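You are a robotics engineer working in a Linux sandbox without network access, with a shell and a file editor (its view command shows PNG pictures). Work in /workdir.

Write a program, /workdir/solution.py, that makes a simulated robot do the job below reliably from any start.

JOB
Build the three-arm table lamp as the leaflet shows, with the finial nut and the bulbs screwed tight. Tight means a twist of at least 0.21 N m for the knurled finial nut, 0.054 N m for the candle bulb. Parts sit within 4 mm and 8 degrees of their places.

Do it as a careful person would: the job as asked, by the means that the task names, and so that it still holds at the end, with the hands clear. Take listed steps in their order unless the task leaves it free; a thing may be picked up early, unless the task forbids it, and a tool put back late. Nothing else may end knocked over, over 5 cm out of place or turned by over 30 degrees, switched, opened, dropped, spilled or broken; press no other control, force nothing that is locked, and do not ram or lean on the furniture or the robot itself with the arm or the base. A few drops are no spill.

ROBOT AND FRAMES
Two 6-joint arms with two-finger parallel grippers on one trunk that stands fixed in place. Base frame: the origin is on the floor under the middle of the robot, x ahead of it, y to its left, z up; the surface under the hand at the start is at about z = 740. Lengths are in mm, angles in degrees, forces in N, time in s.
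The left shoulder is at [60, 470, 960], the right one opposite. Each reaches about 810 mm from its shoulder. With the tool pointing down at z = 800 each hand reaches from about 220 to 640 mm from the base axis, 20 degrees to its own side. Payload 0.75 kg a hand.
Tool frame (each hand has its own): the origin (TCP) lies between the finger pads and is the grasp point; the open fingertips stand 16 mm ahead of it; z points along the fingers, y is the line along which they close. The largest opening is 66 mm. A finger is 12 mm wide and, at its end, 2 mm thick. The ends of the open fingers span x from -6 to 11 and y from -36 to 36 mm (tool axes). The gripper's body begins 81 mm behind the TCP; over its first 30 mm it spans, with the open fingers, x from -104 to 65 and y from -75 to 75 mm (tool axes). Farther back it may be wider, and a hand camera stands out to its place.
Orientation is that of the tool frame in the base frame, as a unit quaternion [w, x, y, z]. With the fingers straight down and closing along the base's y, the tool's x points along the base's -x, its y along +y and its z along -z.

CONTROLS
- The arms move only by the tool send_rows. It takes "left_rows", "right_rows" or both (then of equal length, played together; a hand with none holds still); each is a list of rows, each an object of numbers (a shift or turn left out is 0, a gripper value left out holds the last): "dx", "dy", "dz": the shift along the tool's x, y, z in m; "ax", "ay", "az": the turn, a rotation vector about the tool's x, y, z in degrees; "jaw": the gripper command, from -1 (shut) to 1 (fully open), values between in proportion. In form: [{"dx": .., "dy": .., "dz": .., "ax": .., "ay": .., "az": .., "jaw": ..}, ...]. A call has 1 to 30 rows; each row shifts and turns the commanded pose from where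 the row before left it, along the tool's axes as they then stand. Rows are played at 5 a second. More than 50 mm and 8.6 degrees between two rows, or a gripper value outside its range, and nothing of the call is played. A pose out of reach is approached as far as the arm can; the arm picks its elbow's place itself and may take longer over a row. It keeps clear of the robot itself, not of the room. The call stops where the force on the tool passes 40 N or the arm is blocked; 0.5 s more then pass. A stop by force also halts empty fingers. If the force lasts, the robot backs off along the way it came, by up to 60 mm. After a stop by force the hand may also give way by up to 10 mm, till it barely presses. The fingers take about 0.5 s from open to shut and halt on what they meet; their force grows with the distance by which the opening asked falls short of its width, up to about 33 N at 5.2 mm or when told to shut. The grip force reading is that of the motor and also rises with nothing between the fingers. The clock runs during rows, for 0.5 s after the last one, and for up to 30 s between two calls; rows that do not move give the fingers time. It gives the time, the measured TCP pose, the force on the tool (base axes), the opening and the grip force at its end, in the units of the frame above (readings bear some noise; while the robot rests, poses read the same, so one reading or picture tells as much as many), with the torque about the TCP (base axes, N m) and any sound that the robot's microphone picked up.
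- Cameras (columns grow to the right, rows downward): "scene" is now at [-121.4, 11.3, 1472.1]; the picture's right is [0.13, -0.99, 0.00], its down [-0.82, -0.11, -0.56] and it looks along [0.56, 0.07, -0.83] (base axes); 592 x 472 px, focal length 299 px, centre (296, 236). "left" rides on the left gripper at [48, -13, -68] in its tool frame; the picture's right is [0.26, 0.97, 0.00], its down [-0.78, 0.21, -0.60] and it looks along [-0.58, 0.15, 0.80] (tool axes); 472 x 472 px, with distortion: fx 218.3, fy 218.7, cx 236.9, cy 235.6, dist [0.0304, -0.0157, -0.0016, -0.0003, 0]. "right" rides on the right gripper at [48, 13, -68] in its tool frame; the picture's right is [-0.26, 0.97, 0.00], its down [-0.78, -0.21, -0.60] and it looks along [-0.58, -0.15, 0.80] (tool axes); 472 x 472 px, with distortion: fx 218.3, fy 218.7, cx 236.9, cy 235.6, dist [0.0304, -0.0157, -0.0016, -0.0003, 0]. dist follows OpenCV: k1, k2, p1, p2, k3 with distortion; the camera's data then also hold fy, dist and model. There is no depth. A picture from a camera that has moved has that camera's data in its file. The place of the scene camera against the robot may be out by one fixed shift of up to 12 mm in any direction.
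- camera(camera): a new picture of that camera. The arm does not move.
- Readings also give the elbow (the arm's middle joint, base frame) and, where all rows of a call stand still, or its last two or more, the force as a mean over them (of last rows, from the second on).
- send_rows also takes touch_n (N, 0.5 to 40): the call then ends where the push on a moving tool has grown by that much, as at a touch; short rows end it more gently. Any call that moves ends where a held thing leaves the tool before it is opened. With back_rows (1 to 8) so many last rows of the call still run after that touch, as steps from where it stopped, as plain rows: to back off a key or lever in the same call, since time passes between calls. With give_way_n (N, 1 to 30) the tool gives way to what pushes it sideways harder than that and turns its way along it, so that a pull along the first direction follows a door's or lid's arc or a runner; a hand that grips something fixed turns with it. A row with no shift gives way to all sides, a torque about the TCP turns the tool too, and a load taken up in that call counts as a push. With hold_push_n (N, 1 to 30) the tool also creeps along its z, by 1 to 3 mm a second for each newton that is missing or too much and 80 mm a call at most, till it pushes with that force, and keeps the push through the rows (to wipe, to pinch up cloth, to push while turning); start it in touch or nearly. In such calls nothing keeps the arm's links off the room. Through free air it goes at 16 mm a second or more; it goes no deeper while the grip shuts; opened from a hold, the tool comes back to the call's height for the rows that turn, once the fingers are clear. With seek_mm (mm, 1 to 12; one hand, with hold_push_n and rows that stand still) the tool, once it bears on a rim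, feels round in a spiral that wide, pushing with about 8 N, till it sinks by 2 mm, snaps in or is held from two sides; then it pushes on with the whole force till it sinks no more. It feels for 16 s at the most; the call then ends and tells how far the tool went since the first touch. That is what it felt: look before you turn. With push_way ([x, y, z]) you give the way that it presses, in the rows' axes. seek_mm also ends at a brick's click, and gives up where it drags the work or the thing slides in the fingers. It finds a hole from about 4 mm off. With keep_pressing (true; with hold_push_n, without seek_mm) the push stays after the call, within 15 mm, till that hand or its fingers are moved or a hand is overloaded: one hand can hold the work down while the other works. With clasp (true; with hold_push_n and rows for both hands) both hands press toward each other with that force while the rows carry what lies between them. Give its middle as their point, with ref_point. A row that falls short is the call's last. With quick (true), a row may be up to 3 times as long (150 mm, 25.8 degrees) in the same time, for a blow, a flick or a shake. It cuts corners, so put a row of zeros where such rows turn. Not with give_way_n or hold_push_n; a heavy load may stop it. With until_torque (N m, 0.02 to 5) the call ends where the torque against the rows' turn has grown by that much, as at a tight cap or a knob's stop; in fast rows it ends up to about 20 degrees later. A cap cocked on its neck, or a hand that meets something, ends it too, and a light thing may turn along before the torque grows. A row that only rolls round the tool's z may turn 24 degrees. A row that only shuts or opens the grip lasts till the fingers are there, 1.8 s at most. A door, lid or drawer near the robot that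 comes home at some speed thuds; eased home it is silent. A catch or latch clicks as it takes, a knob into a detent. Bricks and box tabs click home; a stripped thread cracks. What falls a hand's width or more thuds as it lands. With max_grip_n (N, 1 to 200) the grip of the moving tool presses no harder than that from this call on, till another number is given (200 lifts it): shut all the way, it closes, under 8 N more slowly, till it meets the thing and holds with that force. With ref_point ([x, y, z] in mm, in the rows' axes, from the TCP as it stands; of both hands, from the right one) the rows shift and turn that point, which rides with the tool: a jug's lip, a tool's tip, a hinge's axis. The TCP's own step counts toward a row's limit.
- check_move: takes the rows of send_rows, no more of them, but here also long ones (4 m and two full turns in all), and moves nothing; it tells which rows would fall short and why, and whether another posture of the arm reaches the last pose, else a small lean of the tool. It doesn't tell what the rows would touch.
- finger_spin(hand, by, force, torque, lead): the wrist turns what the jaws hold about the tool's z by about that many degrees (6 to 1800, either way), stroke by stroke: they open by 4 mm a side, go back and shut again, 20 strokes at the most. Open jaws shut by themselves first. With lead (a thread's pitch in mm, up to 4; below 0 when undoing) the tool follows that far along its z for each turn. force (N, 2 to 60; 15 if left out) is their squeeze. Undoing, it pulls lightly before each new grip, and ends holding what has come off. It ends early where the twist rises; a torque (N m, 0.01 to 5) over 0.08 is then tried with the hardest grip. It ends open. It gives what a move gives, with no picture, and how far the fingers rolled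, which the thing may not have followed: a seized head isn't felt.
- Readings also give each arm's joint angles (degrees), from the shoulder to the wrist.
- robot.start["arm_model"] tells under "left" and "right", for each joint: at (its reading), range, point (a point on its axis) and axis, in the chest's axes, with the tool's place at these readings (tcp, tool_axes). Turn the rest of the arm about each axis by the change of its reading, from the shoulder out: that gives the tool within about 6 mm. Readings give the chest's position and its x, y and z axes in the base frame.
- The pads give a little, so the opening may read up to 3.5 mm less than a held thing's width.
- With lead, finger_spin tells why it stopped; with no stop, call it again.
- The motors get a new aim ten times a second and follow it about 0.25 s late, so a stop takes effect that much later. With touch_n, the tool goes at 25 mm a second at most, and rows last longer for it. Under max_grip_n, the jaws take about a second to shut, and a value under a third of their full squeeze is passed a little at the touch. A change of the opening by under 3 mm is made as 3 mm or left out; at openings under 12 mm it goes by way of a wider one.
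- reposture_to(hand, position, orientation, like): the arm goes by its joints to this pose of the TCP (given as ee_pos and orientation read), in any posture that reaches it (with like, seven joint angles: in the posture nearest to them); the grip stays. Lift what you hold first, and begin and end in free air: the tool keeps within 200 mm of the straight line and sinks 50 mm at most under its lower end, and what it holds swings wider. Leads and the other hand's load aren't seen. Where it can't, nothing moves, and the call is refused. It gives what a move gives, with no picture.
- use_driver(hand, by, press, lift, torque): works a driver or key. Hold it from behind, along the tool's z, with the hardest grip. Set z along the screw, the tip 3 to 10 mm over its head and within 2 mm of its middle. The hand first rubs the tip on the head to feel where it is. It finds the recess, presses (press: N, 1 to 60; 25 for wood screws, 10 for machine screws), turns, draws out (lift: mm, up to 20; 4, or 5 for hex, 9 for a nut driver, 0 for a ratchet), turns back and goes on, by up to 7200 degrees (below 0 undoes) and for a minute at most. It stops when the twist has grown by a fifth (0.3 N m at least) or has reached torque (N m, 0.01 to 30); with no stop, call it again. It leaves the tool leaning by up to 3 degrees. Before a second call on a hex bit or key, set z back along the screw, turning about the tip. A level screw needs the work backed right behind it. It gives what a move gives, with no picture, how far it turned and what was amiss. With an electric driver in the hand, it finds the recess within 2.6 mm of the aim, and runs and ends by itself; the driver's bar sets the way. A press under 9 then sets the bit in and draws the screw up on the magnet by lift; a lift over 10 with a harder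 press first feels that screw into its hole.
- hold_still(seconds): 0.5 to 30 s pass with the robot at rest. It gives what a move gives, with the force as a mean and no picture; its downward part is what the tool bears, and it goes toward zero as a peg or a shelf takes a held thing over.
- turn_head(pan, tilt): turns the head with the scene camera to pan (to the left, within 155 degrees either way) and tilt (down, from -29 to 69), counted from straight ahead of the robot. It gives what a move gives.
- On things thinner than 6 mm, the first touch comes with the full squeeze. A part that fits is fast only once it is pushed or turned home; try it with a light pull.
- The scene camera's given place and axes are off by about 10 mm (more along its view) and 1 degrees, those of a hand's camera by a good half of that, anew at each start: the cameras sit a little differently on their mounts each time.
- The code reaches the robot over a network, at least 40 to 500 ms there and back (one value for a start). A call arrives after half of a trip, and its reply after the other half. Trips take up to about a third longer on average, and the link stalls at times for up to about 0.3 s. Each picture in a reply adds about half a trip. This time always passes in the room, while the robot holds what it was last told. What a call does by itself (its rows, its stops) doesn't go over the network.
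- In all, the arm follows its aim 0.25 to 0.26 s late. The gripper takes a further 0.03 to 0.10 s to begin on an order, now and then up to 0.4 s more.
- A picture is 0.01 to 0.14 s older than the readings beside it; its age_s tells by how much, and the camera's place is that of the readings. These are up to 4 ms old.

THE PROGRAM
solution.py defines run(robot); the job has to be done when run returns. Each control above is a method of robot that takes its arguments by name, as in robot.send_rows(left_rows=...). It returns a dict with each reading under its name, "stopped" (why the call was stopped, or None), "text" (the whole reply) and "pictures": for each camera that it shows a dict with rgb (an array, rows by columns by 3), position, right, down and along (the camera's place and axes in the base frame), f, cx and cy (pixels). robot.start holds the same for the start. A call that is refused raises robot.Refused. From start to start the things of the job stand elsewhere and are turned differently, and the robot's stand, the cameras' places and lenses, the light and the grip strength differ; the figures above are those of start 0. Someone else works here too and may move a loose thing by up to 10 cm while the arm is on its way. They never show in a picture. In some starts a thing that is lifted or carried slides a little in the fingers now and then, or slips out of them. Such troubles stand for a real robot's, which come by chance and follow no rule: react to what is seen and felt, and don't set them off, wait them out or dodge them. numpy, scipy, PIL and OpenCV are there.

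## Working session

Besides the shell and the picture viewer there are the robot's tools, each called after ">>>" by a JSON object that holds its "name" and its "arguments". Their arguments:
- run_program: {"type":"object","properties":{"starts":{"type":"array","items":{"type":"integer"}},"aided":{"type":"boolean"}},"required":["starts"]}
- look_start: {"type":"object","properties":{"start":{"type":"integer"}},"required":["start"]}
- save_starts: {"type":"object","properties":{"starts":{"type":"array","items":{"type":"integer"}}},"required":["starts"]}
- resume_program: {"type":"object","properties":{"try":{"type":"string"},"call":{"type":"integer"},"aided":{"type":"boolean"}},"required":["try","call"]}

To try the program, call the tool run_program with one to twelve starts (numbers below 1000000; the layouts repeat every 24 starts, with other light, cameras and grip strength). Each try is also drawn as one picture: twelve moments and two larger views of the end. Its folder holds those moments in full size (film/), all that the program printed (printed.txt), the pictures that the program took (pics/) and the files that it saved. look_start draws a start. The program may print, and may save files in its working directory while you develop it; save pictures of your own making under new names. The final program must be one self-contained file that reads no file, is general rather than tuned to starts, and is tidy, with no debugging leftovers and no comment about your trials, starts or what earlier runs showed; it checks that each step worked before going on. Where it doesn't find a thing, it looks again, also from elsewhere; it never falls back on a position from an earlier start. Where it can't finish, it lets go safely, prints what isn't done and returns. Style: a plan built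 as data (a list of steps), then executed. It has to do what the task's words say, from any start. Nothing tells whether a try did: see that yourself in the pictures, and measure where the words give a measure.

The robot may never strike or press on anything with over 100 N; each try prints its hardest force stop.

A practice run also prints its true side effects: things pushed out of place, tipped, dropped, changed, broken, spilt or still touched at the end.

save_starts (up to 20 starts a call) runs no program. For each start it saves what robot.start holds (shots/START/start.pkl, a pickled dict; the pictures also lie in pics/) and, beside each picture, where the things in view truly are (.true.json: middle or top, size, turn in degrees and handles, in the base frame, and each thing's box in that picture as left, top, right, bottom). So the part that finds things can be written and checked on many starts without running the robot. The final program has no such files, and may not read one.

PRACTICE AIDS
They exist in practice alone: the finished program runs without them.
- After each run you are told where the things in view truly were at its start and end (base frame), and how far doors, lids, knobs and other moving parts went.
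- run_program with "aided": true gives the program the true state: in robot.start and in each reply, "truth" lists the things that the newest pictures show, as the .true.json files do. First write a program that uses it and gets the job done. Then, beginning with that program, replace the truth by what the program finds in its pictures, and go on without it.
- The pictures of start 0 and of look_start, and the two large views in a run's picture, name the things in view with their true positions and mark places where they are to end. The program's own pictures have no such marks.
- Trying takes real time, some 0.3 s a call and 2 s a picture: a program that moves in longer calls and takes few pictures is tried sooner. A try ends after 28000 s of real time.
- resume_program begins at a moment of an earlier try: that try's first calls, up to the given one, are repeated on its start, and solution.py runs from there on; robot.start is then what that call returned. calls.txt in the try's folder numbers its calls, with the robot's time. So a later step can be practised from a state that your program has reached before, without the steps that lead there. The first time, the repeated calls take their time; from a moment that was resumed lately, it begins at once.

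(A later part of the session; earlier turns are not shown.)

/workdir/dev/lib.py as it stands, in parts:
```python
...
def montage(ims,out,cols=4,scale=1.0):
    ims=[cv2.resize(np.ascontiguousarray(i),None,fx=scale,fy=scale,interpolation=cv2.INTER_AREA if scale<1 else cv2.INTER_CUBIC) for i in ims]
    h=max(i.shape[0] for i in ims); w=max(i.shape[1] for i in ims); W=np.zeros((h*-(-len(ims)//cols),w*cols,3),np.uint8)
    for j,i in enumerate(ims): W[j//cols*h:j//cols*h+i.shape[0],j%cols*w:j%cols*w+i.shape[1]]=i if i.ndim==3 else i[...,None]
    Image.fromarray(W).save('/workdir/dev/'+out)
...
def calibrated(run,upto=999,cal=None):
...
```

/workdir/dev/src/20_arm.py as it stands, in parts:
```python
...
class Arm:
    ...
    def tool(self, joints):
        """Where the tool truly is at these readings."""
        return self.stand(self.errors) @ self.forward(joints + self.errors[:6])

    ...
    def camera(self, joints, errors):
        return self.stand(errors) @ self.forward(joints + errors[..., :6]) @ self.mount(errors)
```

```bash
cd /workdir; ls runs | tail -30; ls shots | head -40; free -m; nproc; python -V; cat shots/0/pics/*scene*.true.json | head -c 5000
```

```text
010_start3
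011_start0
012_start0
013_start0
014_start0
015_start0
016_start0
017_start0
018_start0
019_start0
020_start0
021_start0
022_start0
023_start0
024_start0
025_start0
026_start0
027_start0
028_start0
029_start0
030_start0
031_start0
032_start0
033_start0
034_start0
035_start0
036_start0
037_start0
038_start0
039_start0
0
1
10
11
12
13
14
15
16
17
18
19
2
20
21
22
23
3
4
5
6
7
8
9
               total        used        free      shared  buff/cache   available
Mem:            3984         308        3347          13         551        3675
Swap:              0           0           0
2
Python 3.13.15
{"time_s": 0.0, "things": [{"name": "lamp foot", "centre": [513.0, -50.0, 829.0], "size": [132.0, 132.0, 160.0], "yaw": -90.0, "tilt": 0, "foot_top_z": [749.0, 909.0], "box": [322, 169, 364, 215]}, {"name": "brass stem", "centre": [365.0, -169.0, 767.0], "size": [41.0, 41.0, 36.0], "yaw": 66.0, "tilt": 0, "foot_top_z": [749.0, 785.0], "box": [375, 231, 390, 247]}, {"name": "china bead", "centre": [400.0, 21.0, 764.0], "size": [41.0, 41.0, 30.0], "yaw": -114.0, "tilt": 0, "foot_top_z": [749.0, 779.0], "box": [310, 215, 324, 229]}, {"name": "lamp hub", "centre": [423.0, 100.0, 762.0], "size": [56.0, 56.0, 26.0], "yaw": -90.0, "tilt": 0, "foot_top_z": [749.0, 775.0], "box": [283, 204, 301, 222]}, {"name": "hub cover", "centre": [373.0, -42.0, 756.0], "size": [47.0, 47.0, 14.0], "yaw": -90.0, "tilt": 0, "foot_top_z": [749.0, 763.0], "box": [329, 227, 345, 241]}, {"name": "lamp arm", "centre": [383.0, -262.0, 800.0], "size": [103.0, 31.0, 79.0], "yaw": -90.0, "tilt": 2, "foot_top_z": [759.0, 841.0], "box": [399, 221, 442, 239]}, {"name": "drip pan", "centre": [329.0, 180.0, 755.0], "size": [58.0, 58.0, 12.0], "yaw": 77.0, "tilt": 0, "foot_top_z": [749.0, 761.0], "box": [250, 228, 270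, 246]}, {"name": "candle sleeve", "centre": [541.0, 77.0, 763.0], "size": [29.0, 29.0, 28.0], "yaw": 12.0, "tilt": 0, "foot_top_z": [749.0, 777.0], "box": [300, 179, 309, 192]}, {"name": "tulip shade", "centre": [408.0, 246.0, 783.0], "size": [57.0, 54.0, 68.0], "yaw": 79.0, "tilt": 0, "foot_top_z": [749.0, 817.0], "box": [231, 192, 253, 220]}, {"name": "lamp arm", "centre": [478.0, -262.0, 800.0], "size": [103.0, 31.0, 79.0], "yaw": -90.0, "tilt": 2, "foot_top_z": [759.0, 841.0], "box": [398, 195, 437, 214]}, {"name": "drip pan", "centre": [488.0, 188.0, 755.0], "size": [58.0, 58.0, 12.0], "yaw": -90.0, "tilt": 0, "foot_top_z": [749.0, 761.0], "box": [259, 188, 277, 204]}, {"name": "candle sleeve", "centre": [488.0, 91.0, 763.0], "size": [29.0, 29.0, 28.0], "yaw": 56.0, "tilt": 0, "foot_top_z": [749.0, 777.0], "box": [293, 191, 303, 204]}, {"name": "tulip shade", "centre": [380.0, 382.0, 774.0], "size": [57.0, 54.0, 68.0], "yaw": -44.0, "tilt": 0, "foot_top_z": [740.0, 808.0], "box": [184, 197, 208, 225]}, {"name": "lamp arm", "centre": [573.0, -262.0, 800.0], "size": [103.0, 31.0, 79.0], "yaw": -90.0, "tilt": 2, "foot_top_z": [759.0, 841.0], "box": [398, 171, 434, 191]}, {"name": "drip pan", "centre": [583.0, 188.0, 755.0], "size": [58.0, 58.0, 12.0], "yaw": -90.0, "tilt": 0, "foot_top_z": [749.0, 761.0], "box": [265, 168, 282, 182]}, {"name": "candle sleeve", "centre": [543.0, -159.0, 763.0], "size": [29.0, 29.0, 28.0], "yaw": -45.0, "tilt": 0, "foot_top_z": [749.0, 777.0]}]}
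```

```bash
cd /workdir/dev; cat > t44.py <<'E'
from lib import *
arms,V,L,P=calibrated('007_start6',38)
montage([v.rgb for v in V],'a.png',6,0.68)
for v in V: print(v.arm.side,v.eye,v.camera[:3,2],v.tool[:3,3])
E
python t44.py
```

```text
left [ 454.38  438.3  1045.15] [-0.13  0.06 -0.99] [440.19 447.01 971.31]
right [ 450.17 -439.51 1063.27] [-0.07  0.03 -1.  ] [ 442.05 -443.25  971.64]
left [ 508.79  384.01 1079.38] [ 0.13 -0.06 -0.99] [ 513.27  377.3  1004.11]
right [ 501.52 -377.45 1094.05] [ 0.2   0.07 -0.98] [ 514.24 -372.61 1002.99]
left [ 407.23  349.63 1065.88] [ 0.07 -0.12 -0.99] [406.6  339.38 990.88]
right [ 399.97 -345.3  1083.61] [ 0.14  0.16 -0.98] [ 407.4  -333.45  992.61]
left [ 516.61  327.99 1066.53] [ 0.05 -0.73 -0.68] [ 517.2   269.19 1018.86]
right [ 513.68 -332.52 1083.13] [ 0.1   0.71 -0.69] [ 517.5  -265.03 1020.62]
left [ 332.19  503.83 1074.05] [ 0.55 -0.18 -0.82] [ 378.2   488.86 1015.83]
right [ 334.44 -505.01 1094.5 ] [ 0.51  0.15 -0.85] [ 383.92 -486.11 1019.19]
left [ 412.7   216.59 1068.87] [ 0.5  -0.48 -0.72] [ 450.23  175.65 1017.44]
right [ 405.36 -215.34 1091.19] [ 0.51  0.43 -0.74] [ 449.23 -170.57 1023.76]
left [ 216.12  287.8  1074.77] [ 0.63 -0.16 -0.76] [ 261.43  270.52 1016.64]
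right [ 204.17 -280.62 1090.54] [ 0.66  0.13 -0.74] [ 260.18 -265.84 1018.99]
left [ 346.94  190.49 1056.46] [ 0.74 -0.08 -0.66] [ 403.62  178.73 1007.68]
right [ 336.66 -182.09 1074.35] [ 0.73  0.03 -0.68] [ 402.41 -173.47 1010.48]
left [ 410.02  191.97 1065.53] [ 0.12 -0.29 -0.95] [422.61 166.13 995.5 ]
right [ 416.04 -189.4  1087.08] [ 0.08  0.25 -0.97] [ 423.46 -160.34 1000.03]
left [ 504.38  163.15 1071.95] [ 0.09 -0.31 -0.95] [516.32 142.95 999.98]
right [ 508.99 -175.88 1091.95] [ 0.03  0.36 -0.93] [ 518.18 -141.94 1006.86]
left [ 517.23  132.99 1082.18] [-0.21 -0.03 -0.98] [ 506.66  131.95 1007.23]
right [ 527.72 -137.48 1102.3 ] [-0.28  0.08 -0.96] [ 507.18 -128.24 1013.03]
left [ 442.83  135.69 1072.54] [-0.27 -0.15 -0.95] [425.75 128.91 999.11]
right [ 451.02 -146.48 1094.03] [-0.31  0.24 -0.92] [ 428.17 -126.38 1007.14]
```

View /workdir/dev/a.png

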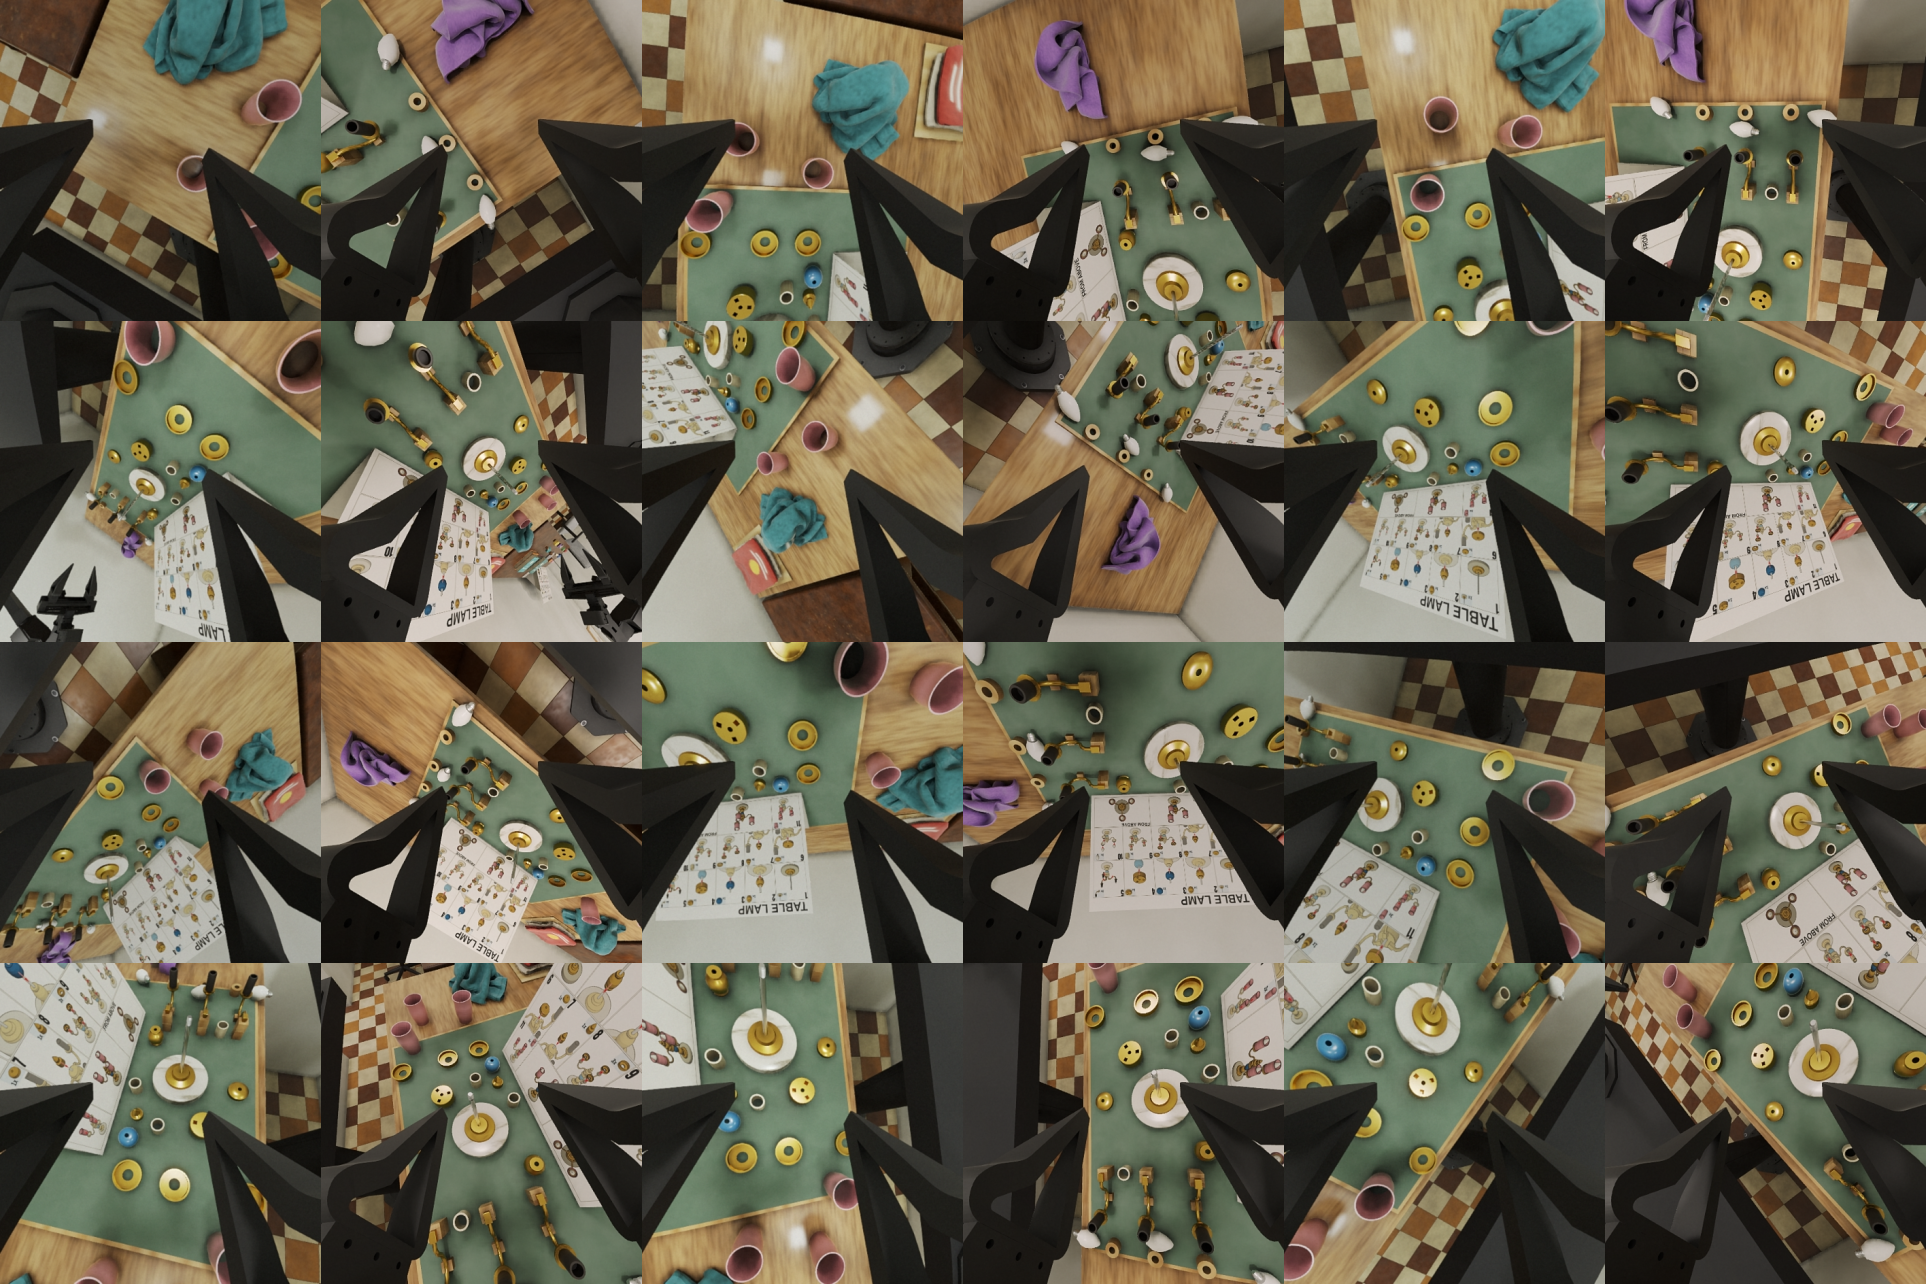

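```bash
cd /workdir; ls runs/027_start0 runs/039_start0; for r in 018 020 022 024 025 026 027 029 030 033 034 036 037 038 039; do f=runs/${r}_start0/solution.py; [ -f $f ] && { echo "== $r"; tail -n +2 $f | cut -c1-260; }; done 2>/dev/null | head -150; cat solution.py; sed -n 78,92p dev/harness.py
```

```text
runs/027_start0:
calls.txt
film
film.png
log.pkl
out.txt
pics
printed.txt
solution.py

runs/039_start0:
calls.txt
film
film.png
log.pkl
out.txt
pics
printed.txt
solution.py
== 018
def experiment(robot):
    D=Dev(robot,'c'); L,R=D.hands; seq=pickle.load(open('/workdir/dev/seq.pkl','rb')); H=seq[1]
    for off in [(0,0),(2,0),(0,2),(-2,0),(0,-2),(3.5,0),(0,3.5),(-3.5,0),(0,-3.5),(5,0),(0,5)]:
        T=shift(*off,3)@H; settle(R,T,3,.7); rep(robot,f'hover {off}',R,T)
        T2=shift(0,0,-22)@T; R.glide(T2,.12); rep(robot,'   down',R,T2); L.look()
        R.glide(shift(0,0,8)@H,.2)
    R.look(); D.inhand(R)
== 020
def experiment(robot):
    D=Dev(robot,'f'); L,R=D.hands; F=D.W['foot'].pose
    for n,z in (('stem',36),('bead',72),('hub',102)): D.W[n].pose[2,3]=749+z
    H=D.W['hub']; top=carried(H.pose,[0,0,26]); V=[D.view(R,top,110,-130,65),D.view(R,top,110,-60,55)]
    f=fit(H.shape,H.pose,V,np.array([2,2,1,0,0,5.])); say('hub',f.pose[:3,3],bearing(f.pose[:3,0]),bearing(H.pose[:3,0]),f.support); H.pose=f.pose
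    pics=[crop(v,H.shape,H.pose) for v in V]+[ortho(V[0],H.pose@shift(0,0,26),(-30,30),(-30,30),5,5)]
    A=D.W['arm0']; mid=carried(A.pose,[40,0,0]); V=[D.view(R,mid,130,180,35),D.view(R,mid,130,-150,70)]
    f=fit(A.shape,A.pose,V,np.array([3,3,3,1,1,2.])); say('arm',f.pose[:3,3],bearing(f.pose[:3,0]),f.support); A.pose=f.pose
    pics+=[crop(v,A.shape,A.pose) for v in V]
    P=np.array([A.pose@shift(3,0,5)@spin(Y,t)@spin(Z,y)@spin(X,180)@shift(-3.5,0,-12.5) for t in(0,10,-10) for y in(0,180)])
    D.pick(R,'arm0',0,0,30,P=P); pics+=D.pics; D.keep('g')
    V=present(D,R,[(130,100,0),(120,60,-25),(120,130,25)],tilt=40); D.inhand(R,V); montage(pics+D.pics,'b.png',4); park(D,L); D.keep('h')
== 022
def experiment(robot):
    D=Dev(robot,'h'); L,R=D.hands; n,G=D.held['right']; H=D.W['hub'].pose
    for k in(1,2): D.W[f'arm{k}'].pose[2,3]=795.3
    goals=[H@spin(Z,a)@shift(18,0,26) for a in(0,120,240)]; goal=goals[2]; say([bearing(g[:3,0]) for g in goals])
    D.travel(R,R.arm.joints_for(shift(0,0,45)@goal@inverse(G))); settle(R,shift(0,0,28)@goal@inverse(G),1); V=[(R.look(),R.pose)]
    V.append((D.view(L,carried(goal,[0,0,10]),130,160,12),R.pose)); D.inhand(R,V,(1.5,1,1.5,1.5,3,1)); pics=D.pics+[crop(v,SHAPES['hub'],H) for v,_ in V]
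    G=D.held['right'][1]; at=lambda z:goal@shift(0,0,z)@inverse(G); D.keep('j')
    for off in [(0,0),(1.5,0),(0,1.5),(-1.5,0),(0,-1.5),(2.5,0),(0,2.5),(-2.5,0),(0,-2.5),(0,0)]:
        O=shift(*off,0); settle(R,O@at(25),3,.7); rep(robot,f'hover {off}',R,at(25),1)
        R.glide(O@at(8),.1,free=False); rep(robot,'   try',R,at(21)); L.look()
        R.glide(shift(0,0,30-(inverse(goal)@R.pose@G)[2,3])@R.pose,.15)
    D.inhand(R,[(R.look(),R.pose),(L.look(),R.pose)]); montage(pics+D.pics,'b.png',3,1.3); D.keep('k')
== 024
def experiment(robot):
    D=Dev(robot,'f'); L,R=D.hands; F=D.W['foot'].pose
    for n,z in (('stem',36),('bead',72),('hub',102)): D.W[n].pose[2,3]=749+z
    H=D.W['hub']; H.pose=shift(434.28,-109.25,850.9)@spin(Z,-170.7)
    for k in range(3): D.W[f'arm{k}'].pose=shift(383.4+95*k,-216,795.3)@spin(Z,-89.8)
    A=D.W['arm0']; P=np.array([A.pose@shift(82,0,30)@spin(Z,y)@spin(X,180)@shift(-3,0,0) for y in(90,-90)])
    pick2(D,R,'arm0',P,40); pics=D.pics; n,G=D.held['right']; goal=H.pose@spin(Z,120)@shift(18,0,26)
    D.travel(R,R.arm.joints_for(shift(0,0,50)@goal@inverse(G))); R.glide(shift(0,0,38)@goal@inverse(G)); V=[(R.look(),R.pose)]; D.inhand(R,V,(1,1,1,1,1,1)); pics+=D.pics
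    V.append((D.view(L,carried(goal,[0,0,10]),170,165,12),R.pose)); D.inhand(R,V,(1,1,1,1,1,1)); pics+=D.pics+[crop(v,SHAPES['hub'],H.pose) for v,_ in V]; montage(pics,'b.png',3,1.3)
    G=D.held['right'][1]; at=lambda z:goal@shift(0,0,z)@inverse(G); D.keep('j')
    for off in [(0,0),(1.5,0),(0,1.5),(-1.5,0),(0,-1.5),(2.5,0),(0,2.5),(-2.5,0),(0,-2.5),(0,0)]:
        O=shift(*off,0); approach(R,O@at(24),UP,(12,5,0)); rep(robot,f'hover {off}',R,at(24))
        R.glide(O@at(13),.1,free=False); rep(robot,'   try',R,at(21)); L.look()
        R.glide(shift(0,0,36-(inverse(goal)@R.pose@G)[2,3])@R.pose,.15,free=False)
    D.inhand(R,[(R.look(),R.pose),(L.look(),R.pose)]); D.keep('k')
== 025
def experiment(robot):
    D=Dev(robot,'f'); L,R=D.hands; F=D.W['foot'].pose
    for n,z in (('stem',36),('bead',72),('hub',102)): D.W[n].pose[2,3]=749+z
    H=D.W['hub']; H.pose=shift(434.28,-109.25,850.9)@spin(Z,-170.7)
    for k in range(3): D.W[f'arm{k}'].pose=shift(383.4+95*k,-216,795.3)@spin(Z,-89.8)
    fit_arm(D,'arm0',0,(150,115,12)); D.keep('l')
== 026
def experiment(robot):
    D=Dev(robot,'l'); L,R=D.hands; F=D.W['foot'].pose; park(D,L)
    fit_arm(D,'arm1',1,(170,120,15),-120); D.keep('m')
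    fit_arm(D,'arm2',2,(170,120,15)); park(D,L); D.keep('n')
== 027
def experiment(robot):
    D=Dev(robot,'l'); L,R=D.hands; F=D.W['foot'].pose; park(D,L)
    fit_arm(D,'arm1',1,(170,120,15),-120); D.keep('m')
    fit_arm(D,'arm2',2,(170,120,15)); park(D,L); D.keep('n')
== 029
def experiment(robot):
    D=Dev(robot,'o'); L,R=D.hands; F=shift(434.7,-109,749)
    take(D,L,'nut',7,13,[15,20,25,30],44,need=.3); pics=D.pics
    stage(D,L,(350,20)); park(D,L); D.keep('p')
    take(D,R,'nut',5,13,[0],44,need=.5); pics+=D.pics
    goal=hover(D,R,F@shift(0,0,160),5,(150,130,10),['foot','cover']); both(D,R); pics+=D.pics
    at=lambda z:goal@shift(0,0,z)@inverse(D.held['right'][1])
    R.glide(at(11),.4); R.glide(at(4),.4); rep(robot,'hover',R,at(4),1); both(D,R); pics+=D.pics; montage(pics,'b.png',6); D.keep('q')
== 030
def experiment(robot):
    D=Dev(robot,'q'); L,R=D.hands; F=shift(434.7,-109,749); pics=[]; C=F[:3,3]
    G=D.held['right'][1]; N=lambda:R.pose@G
    goal=F@shift(0,0,160)@spin(Z,bearing(N()[:3,0])-200); at=lambda z:goal@shift(0,0,z)@inverse(G)
    twist(R,C,-200,-14); R.look(); approach(R,at(4),UP,(6,0)); watch(D,L,'nut','hover',N(),pics)
    R.glide(at(-7),.08,free=False); rep(robot,'touch',R,at(0),1); say(N()[:3,3]); watch(D,L,'nut','touch',N(),pics)
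    for k in range(4):
        twist(R,C,60,1); rep(robot,'turned',R,None,1); say(N()[:3,3]); P=watch(D,L,'nut',k,N(),pics)
    R.set_jaw(36); rep(robot,'open',R,None,1); P=watch(D,L,'nut','open',P,pics); D.keep('r')
    for k in range(4):
        r=robot.finger_spin(hand='right',by=360,force=15,lead=1.25); R.read(r); R.aim=R.motors.copy(); rep(robot,'spin',R,None,1); say(r['text'][:400]); P=watch(D,L,'nut','spin',P,pics); montage(pics,'b.png',6)
== 033
def experiment(robot):
    D=Dev(robot,'r'); L,R=D.hands; D.held={}; D.W['nut'].pose=shift(435.3,-108.6,906.5); park(D,L)
    for k in range(6): stroke(D,R,'nut',3,38,280,-140,1.25)
    D.keep('s')
    for k in range(3): stroke(D,R,'nut',3,38,280,-140,1.25,7)
    R.glide(shift(0,0,50)@R.pose); park(D,R); D.keep('t')
== 034
def experiment(robot):
    D=Dev(robot,'s'); L,R=D.hands
    for k in range(3):
        if tighten(D,R,'nut',3,38,280,-140,1.25,.25): break
    R.glide(shift(0,0,50)@R.pose); C=D.W['nut'].pose[:3,3]
    for n,b in zip(('arm0','arm1','arm2'),(70,-170,-50)): D.W[n].pose=shift(*C[:2],878)@spin(Z,b)@shift(18,0,0)
    A=D.W['arm0']; V=[D.view(R,carried(A.pose,[82,0,30]),150,az,el) for az,el in((-100,60),(-170,40))]; V.append(D.view(L,carried(A.pose,[82,0,30]),170,100,30))
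    f=fit(A.shape,A.pose,V,np.array([2,2,1,1,1,2.])); say('arm',f.pose[:3,3],bearing(f.pose[:3,0]),f.pose[:3,2],f.support); A.pose=f.pose; park(D,R); D.keep('t'); S=A.pose@shift(82,0,0)
    pics=[crop(v,A.shape,A.pose) for v in V]
    take(D,L,'pan0',8,13,[20,25],66,need=.3); goal=hover(D,L,S@shift(0,0,10),34,(150,-150,15),['arm0'])
    pics+=lower(D,L,goal,34,[(2.5,0),(0,0),(0,0)]); let_go(D,L,goal); montage(pics,'b.png',6); D.keep('u')
    take(D,L,'sleeve1',20,10,[20,25],45,need=.3); goal=hover(D,L,S@shift(0,0,13.4),30.6,None,['arm0','pan0'])
    pics+=lower(D,L,goal,30.6,[(2.5,0),(0,0),(0,0)]); let_go(D,L,goal); montage(pics,'b.png',6); park(D,L); D.keep('v')
== 036
def experiment(robot):
    D=Dev(robot,'t'); L,R=D.hands; C=np.array([430,-108.])
    for n in ('foot','stem','bead','hub','cover','nut'): D.W[n].pose[:2,3]=C
    for n,b in zip(('arm0','arm1','arm2'),(58,178,-62)): D.W[n].pose=shift(*C,878)@spin(Z,b)@shift(18,0,0)
    pics=[]; V=[D.view(R,carried(D.W[n].pose,[82,0,30]),150,az,el) for n,az,el in(('arm0',-100,60),('arm1',-100,60),('arm2',-100,60),('arm2',-170,40))]; V.append(D.view(L,carried(D.W['arm0'].pose,[82,0,30]),170,100,30))
    for n in ('arm0','arm1','arm2'):
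        A=D.W[n]; f=fit(A.shape,A.pose,V,np.array([2,2,1,1,1,3.]),reaches=(9,5,2.5,1.2)); say('arm',f.pose[:3,3],bearing(f.pose[:3,0]),f.pose[:3,2],f.support); A.pose=f.pose; pics.append(crop(V[int(n[3])],A.shape,A.pose))
    park(D,R); S=D.W['arm0'].pose@shift(82,0,0)
    take(D,L,'pan0',8.5,13,[30],66,need=.3); goal=hover(D,L,S@shift(0,0,10),34,(150,-150,15),['arm0'])
    pics+=lower(D,L,goal,34,[(2.5,0),(0,0),(0,0)])[1:]; let_go(D,L,goal); montage(pics,'b.png',6,.8); D.keep('u')
    take(D,L,'sleeve1',20,10,[30],45,need=.3); goal=hover(D,L,S@shift(0,0,13.4),30.6,None,['arm0','pan0'])
    pics+=lower(D,L,goal,30.6,[(2.5,0),(0,0),(0,0)])[1:]; let_go(D,L,goal); montage(pics,'b.png',6,.8); park(D,L)
    B=D.W['bulb0']; c=carried(B.pose,[0,0,35]); V=[D.view(R,c,170,az,el) for az,el in((180,70),(-120,50),(150,45))]
    f=fit(B.shape,B.pose,V,np.array([3,3,2,4,4,6.]),reaches=(9,5,2.5,1.2)); say('bulb',carried(f.pose,[0,0,35]),f.pose[:3,2],f.support); B.pose=f.pose; pics+=[crop(v,B.shape,B.pose) for v in V]; montage(pics,'b.png',6,.8); D.keep('v')
== 037
def experiment(robot):
    D=Dev(robot,'v'); L,R=D.hands; B=D.W['bulb0']; c=carried(B.pose,[0,0,34]); b=bearing(-B.pose[:3,2]); ts=np.repeat([0,5,10],2)
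    P=np.array([tool_at(c,b+f,t,b) for t,f in zip(ts,[0,180]*3)])@shift(-3,0,-10)
    pick2(D,R,'bulb0',P,50,cost=-ts*1.,force=15,need=.5,spread=[2,2,1,1,1,2]); pics=D.pics
    S=D.W['arm2'].pose@shift(82,0,44); goal=hover(D,R,S@shift(0,0,-13),18,None,['arm2']); G=lambda:D.held['right'][1]
    at=lambda z:goal@shift(0,0,z)@inverse(G()); rel=lambda:(R.pose@G())[:3,3]-S[:3,3]
    R.glide(at(27),.4); D.inhand(R,sp=(1,1,1,1,3,1)); pics+=D.pics; R.glide(at(18),.4); R.look(); say('hover',rel())
    try: D.view(L,S[:3,3]+[0,0,10],230,135,15); both(D,R); pics+=D.pics
    except Trouble as e: say(e)
    say('hover',rel()); montage(pics,'b.png',6,.8); D.keep('w')
    R.glide(shift(0,0,-12-rel()[2])@R.pose,.08,free=False); rep(robot,'try',R); both(D,R); say('tried',rel()); pics+=D.pics
    R.glide(shift(0,0,-6)@R.pose,.08,free=False); rep(robot,'try',R); both(D,R); say('tried',rel(),(R.pose@G())[:3,2]); pics+=D.pics; Q=R.pose@G()
    R.glide(R.pose,.2,free=False); R.set_jaw(40); rep(robot,'open',R,None,1); Q=watch(D,L,'bulb0','open',Q,pics,(2,2,2,5,5,0)); R.set_jaw(50); D.held={}; B.pose=Q
    R.glide(R.pose@shift(0,0,-50),.3); B.pose=watch(D,L,'bulb0','away',Q,pics,(2,2,2,5,5,0)); B.pose=watch(D,R,'bulb0','away',B.pose,pics,(2,2,2,5,5,0)); montage(pics,'b.png',6,.8); D.keep('x')
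== 038
def experiment(robot):
    D=Dev(robot,'v'); L,R=D.hands; B=D.W['bulb0']; c=carried(B.pose,[0,0,34]); b=bearing(-B.pose[:3,2]); ts=np.repeat([0,5,10],2)
    P=np.array([tool_at(c,b+f,t,b) for t,f in zip(ts,[0,180]*3)])@shift(-3,0,-10)
    pick2(D,R,'bulb0',P,43,cost=-ts*1.,force=15,need=.2,spread=[2,2,1,1,1,2]); pics=D.pics
    S=D.W['arm2'].pose@shift(82,0,44); goal=hover(D,R,S@shift(0,0,-13),18,None,['arm2']); G=lambda:D.held['right'][1]
    at=lambda z:goal@shift(0,0,z)@inverse(G()); rel=lambda:(R.pose@G())[:3,3]-S[:3,3]
    R.glide(at(27),.4); D.inhand(R,sp=(1,1,1,1,3,1)); pics+=D.pics; R.glide(at(18),.4); R.look(); say('hover',rel())
    try: D.view(L,S[:3,3]+[0,0,10],230,135,15); both(D,R); pics+=D.pics
    except Trouble as e: say(e)
    say('hover',rel()); montage(pics,'b.png',6,.8); D.keep('w')
exec(open('/workdir/dev/harness.py').read())
def experiment(robot):
    D=Dev(robot,'x'); L,R=D.hands; B=D.W['bulb0']; B.pose=shift(480.3,-195.2,917.3); park(D,L)
    P=np.array([tool_at(B.pose[:3,3]+[0,0,31+16.3+50],y)@shift(-3,0,0) for y in range(0,360,10)]); J=R.arm.joints_for(P); i=np.nanargmin(np.abs(J[:,5]+140))
    D.travel(R,J[i],jaw=1); V=[R.look()]; R.glide(shift(0,0,-25)@P[i]); V.append(R.look()); B.pose=fit(B.shape,B.pose,V,np.array([2,2,1,0,0,0.])).pose; R.glide(shift(0,0,-47)@P[i],jaw=45/33-1)
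    for k in range(2): stroke(D,R,'bulb0',31,45,280,-140,2.6,2,12)
    D.keep('y')
    for k in range(3): stroke(D,R,'bulb0',31,45,280,-140,2.6,7,12)
    stroke(D,R,'bulb0',31,45,120,-140,2.6,4,200); R.look(); stroke(D,R,'bulb0',31,45,10,-140,2.6,1,12)
    def travel(s,h,q,jaw=None,without=()):
        O=s.obstacles(h,without); op=66 if jaw else h.opening
        way=plan_route(h.arm,h.joints,q,lambda J:O.gap(h.arm,J,op,s.load(h)))
        pts=np.vstack([np.linspace(a,b,15)[1:] for a,b in zip([h.joints,*way],way)]); return h.follow(pts,jaw=jaw)
    def choose(s,h,poses,opening,without=(),cost=0,need=3,load=None):
        """poses: N x K x 4 x 4"""
        J=h.arm.joints_for(poses); ok=~np.isnan(J).any((1,2)); O=s.obstacles(h,without)
        c=cost+np.maximum(0,35-J[...,2]).max(1)+np.maximum(0,25-J[...,4]).max(1)+.01*effort(J[:,0],h.joints)+np.maximum(0,np.abs(J[...,5])-140).max(1)*.3; best=None
        for i in np.flatnonzero(ok)[np.argsort(c[ok])][:400]:
            if best and c[i]>best[0]: break
            g=O.gap(h.arm,J[i],opening,load,12).min()
            if g>need and (best is None or c[i]+3*max(0,8-g)<best[0]): best=(c[i]+3*max(0,8-g),i,g)
        if best is None: raise Trouble('no pose')
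        say('chose',best,J[best[1],-1]); return best[1]
    def view(s,h,p,dist,az,el,without=()):
```

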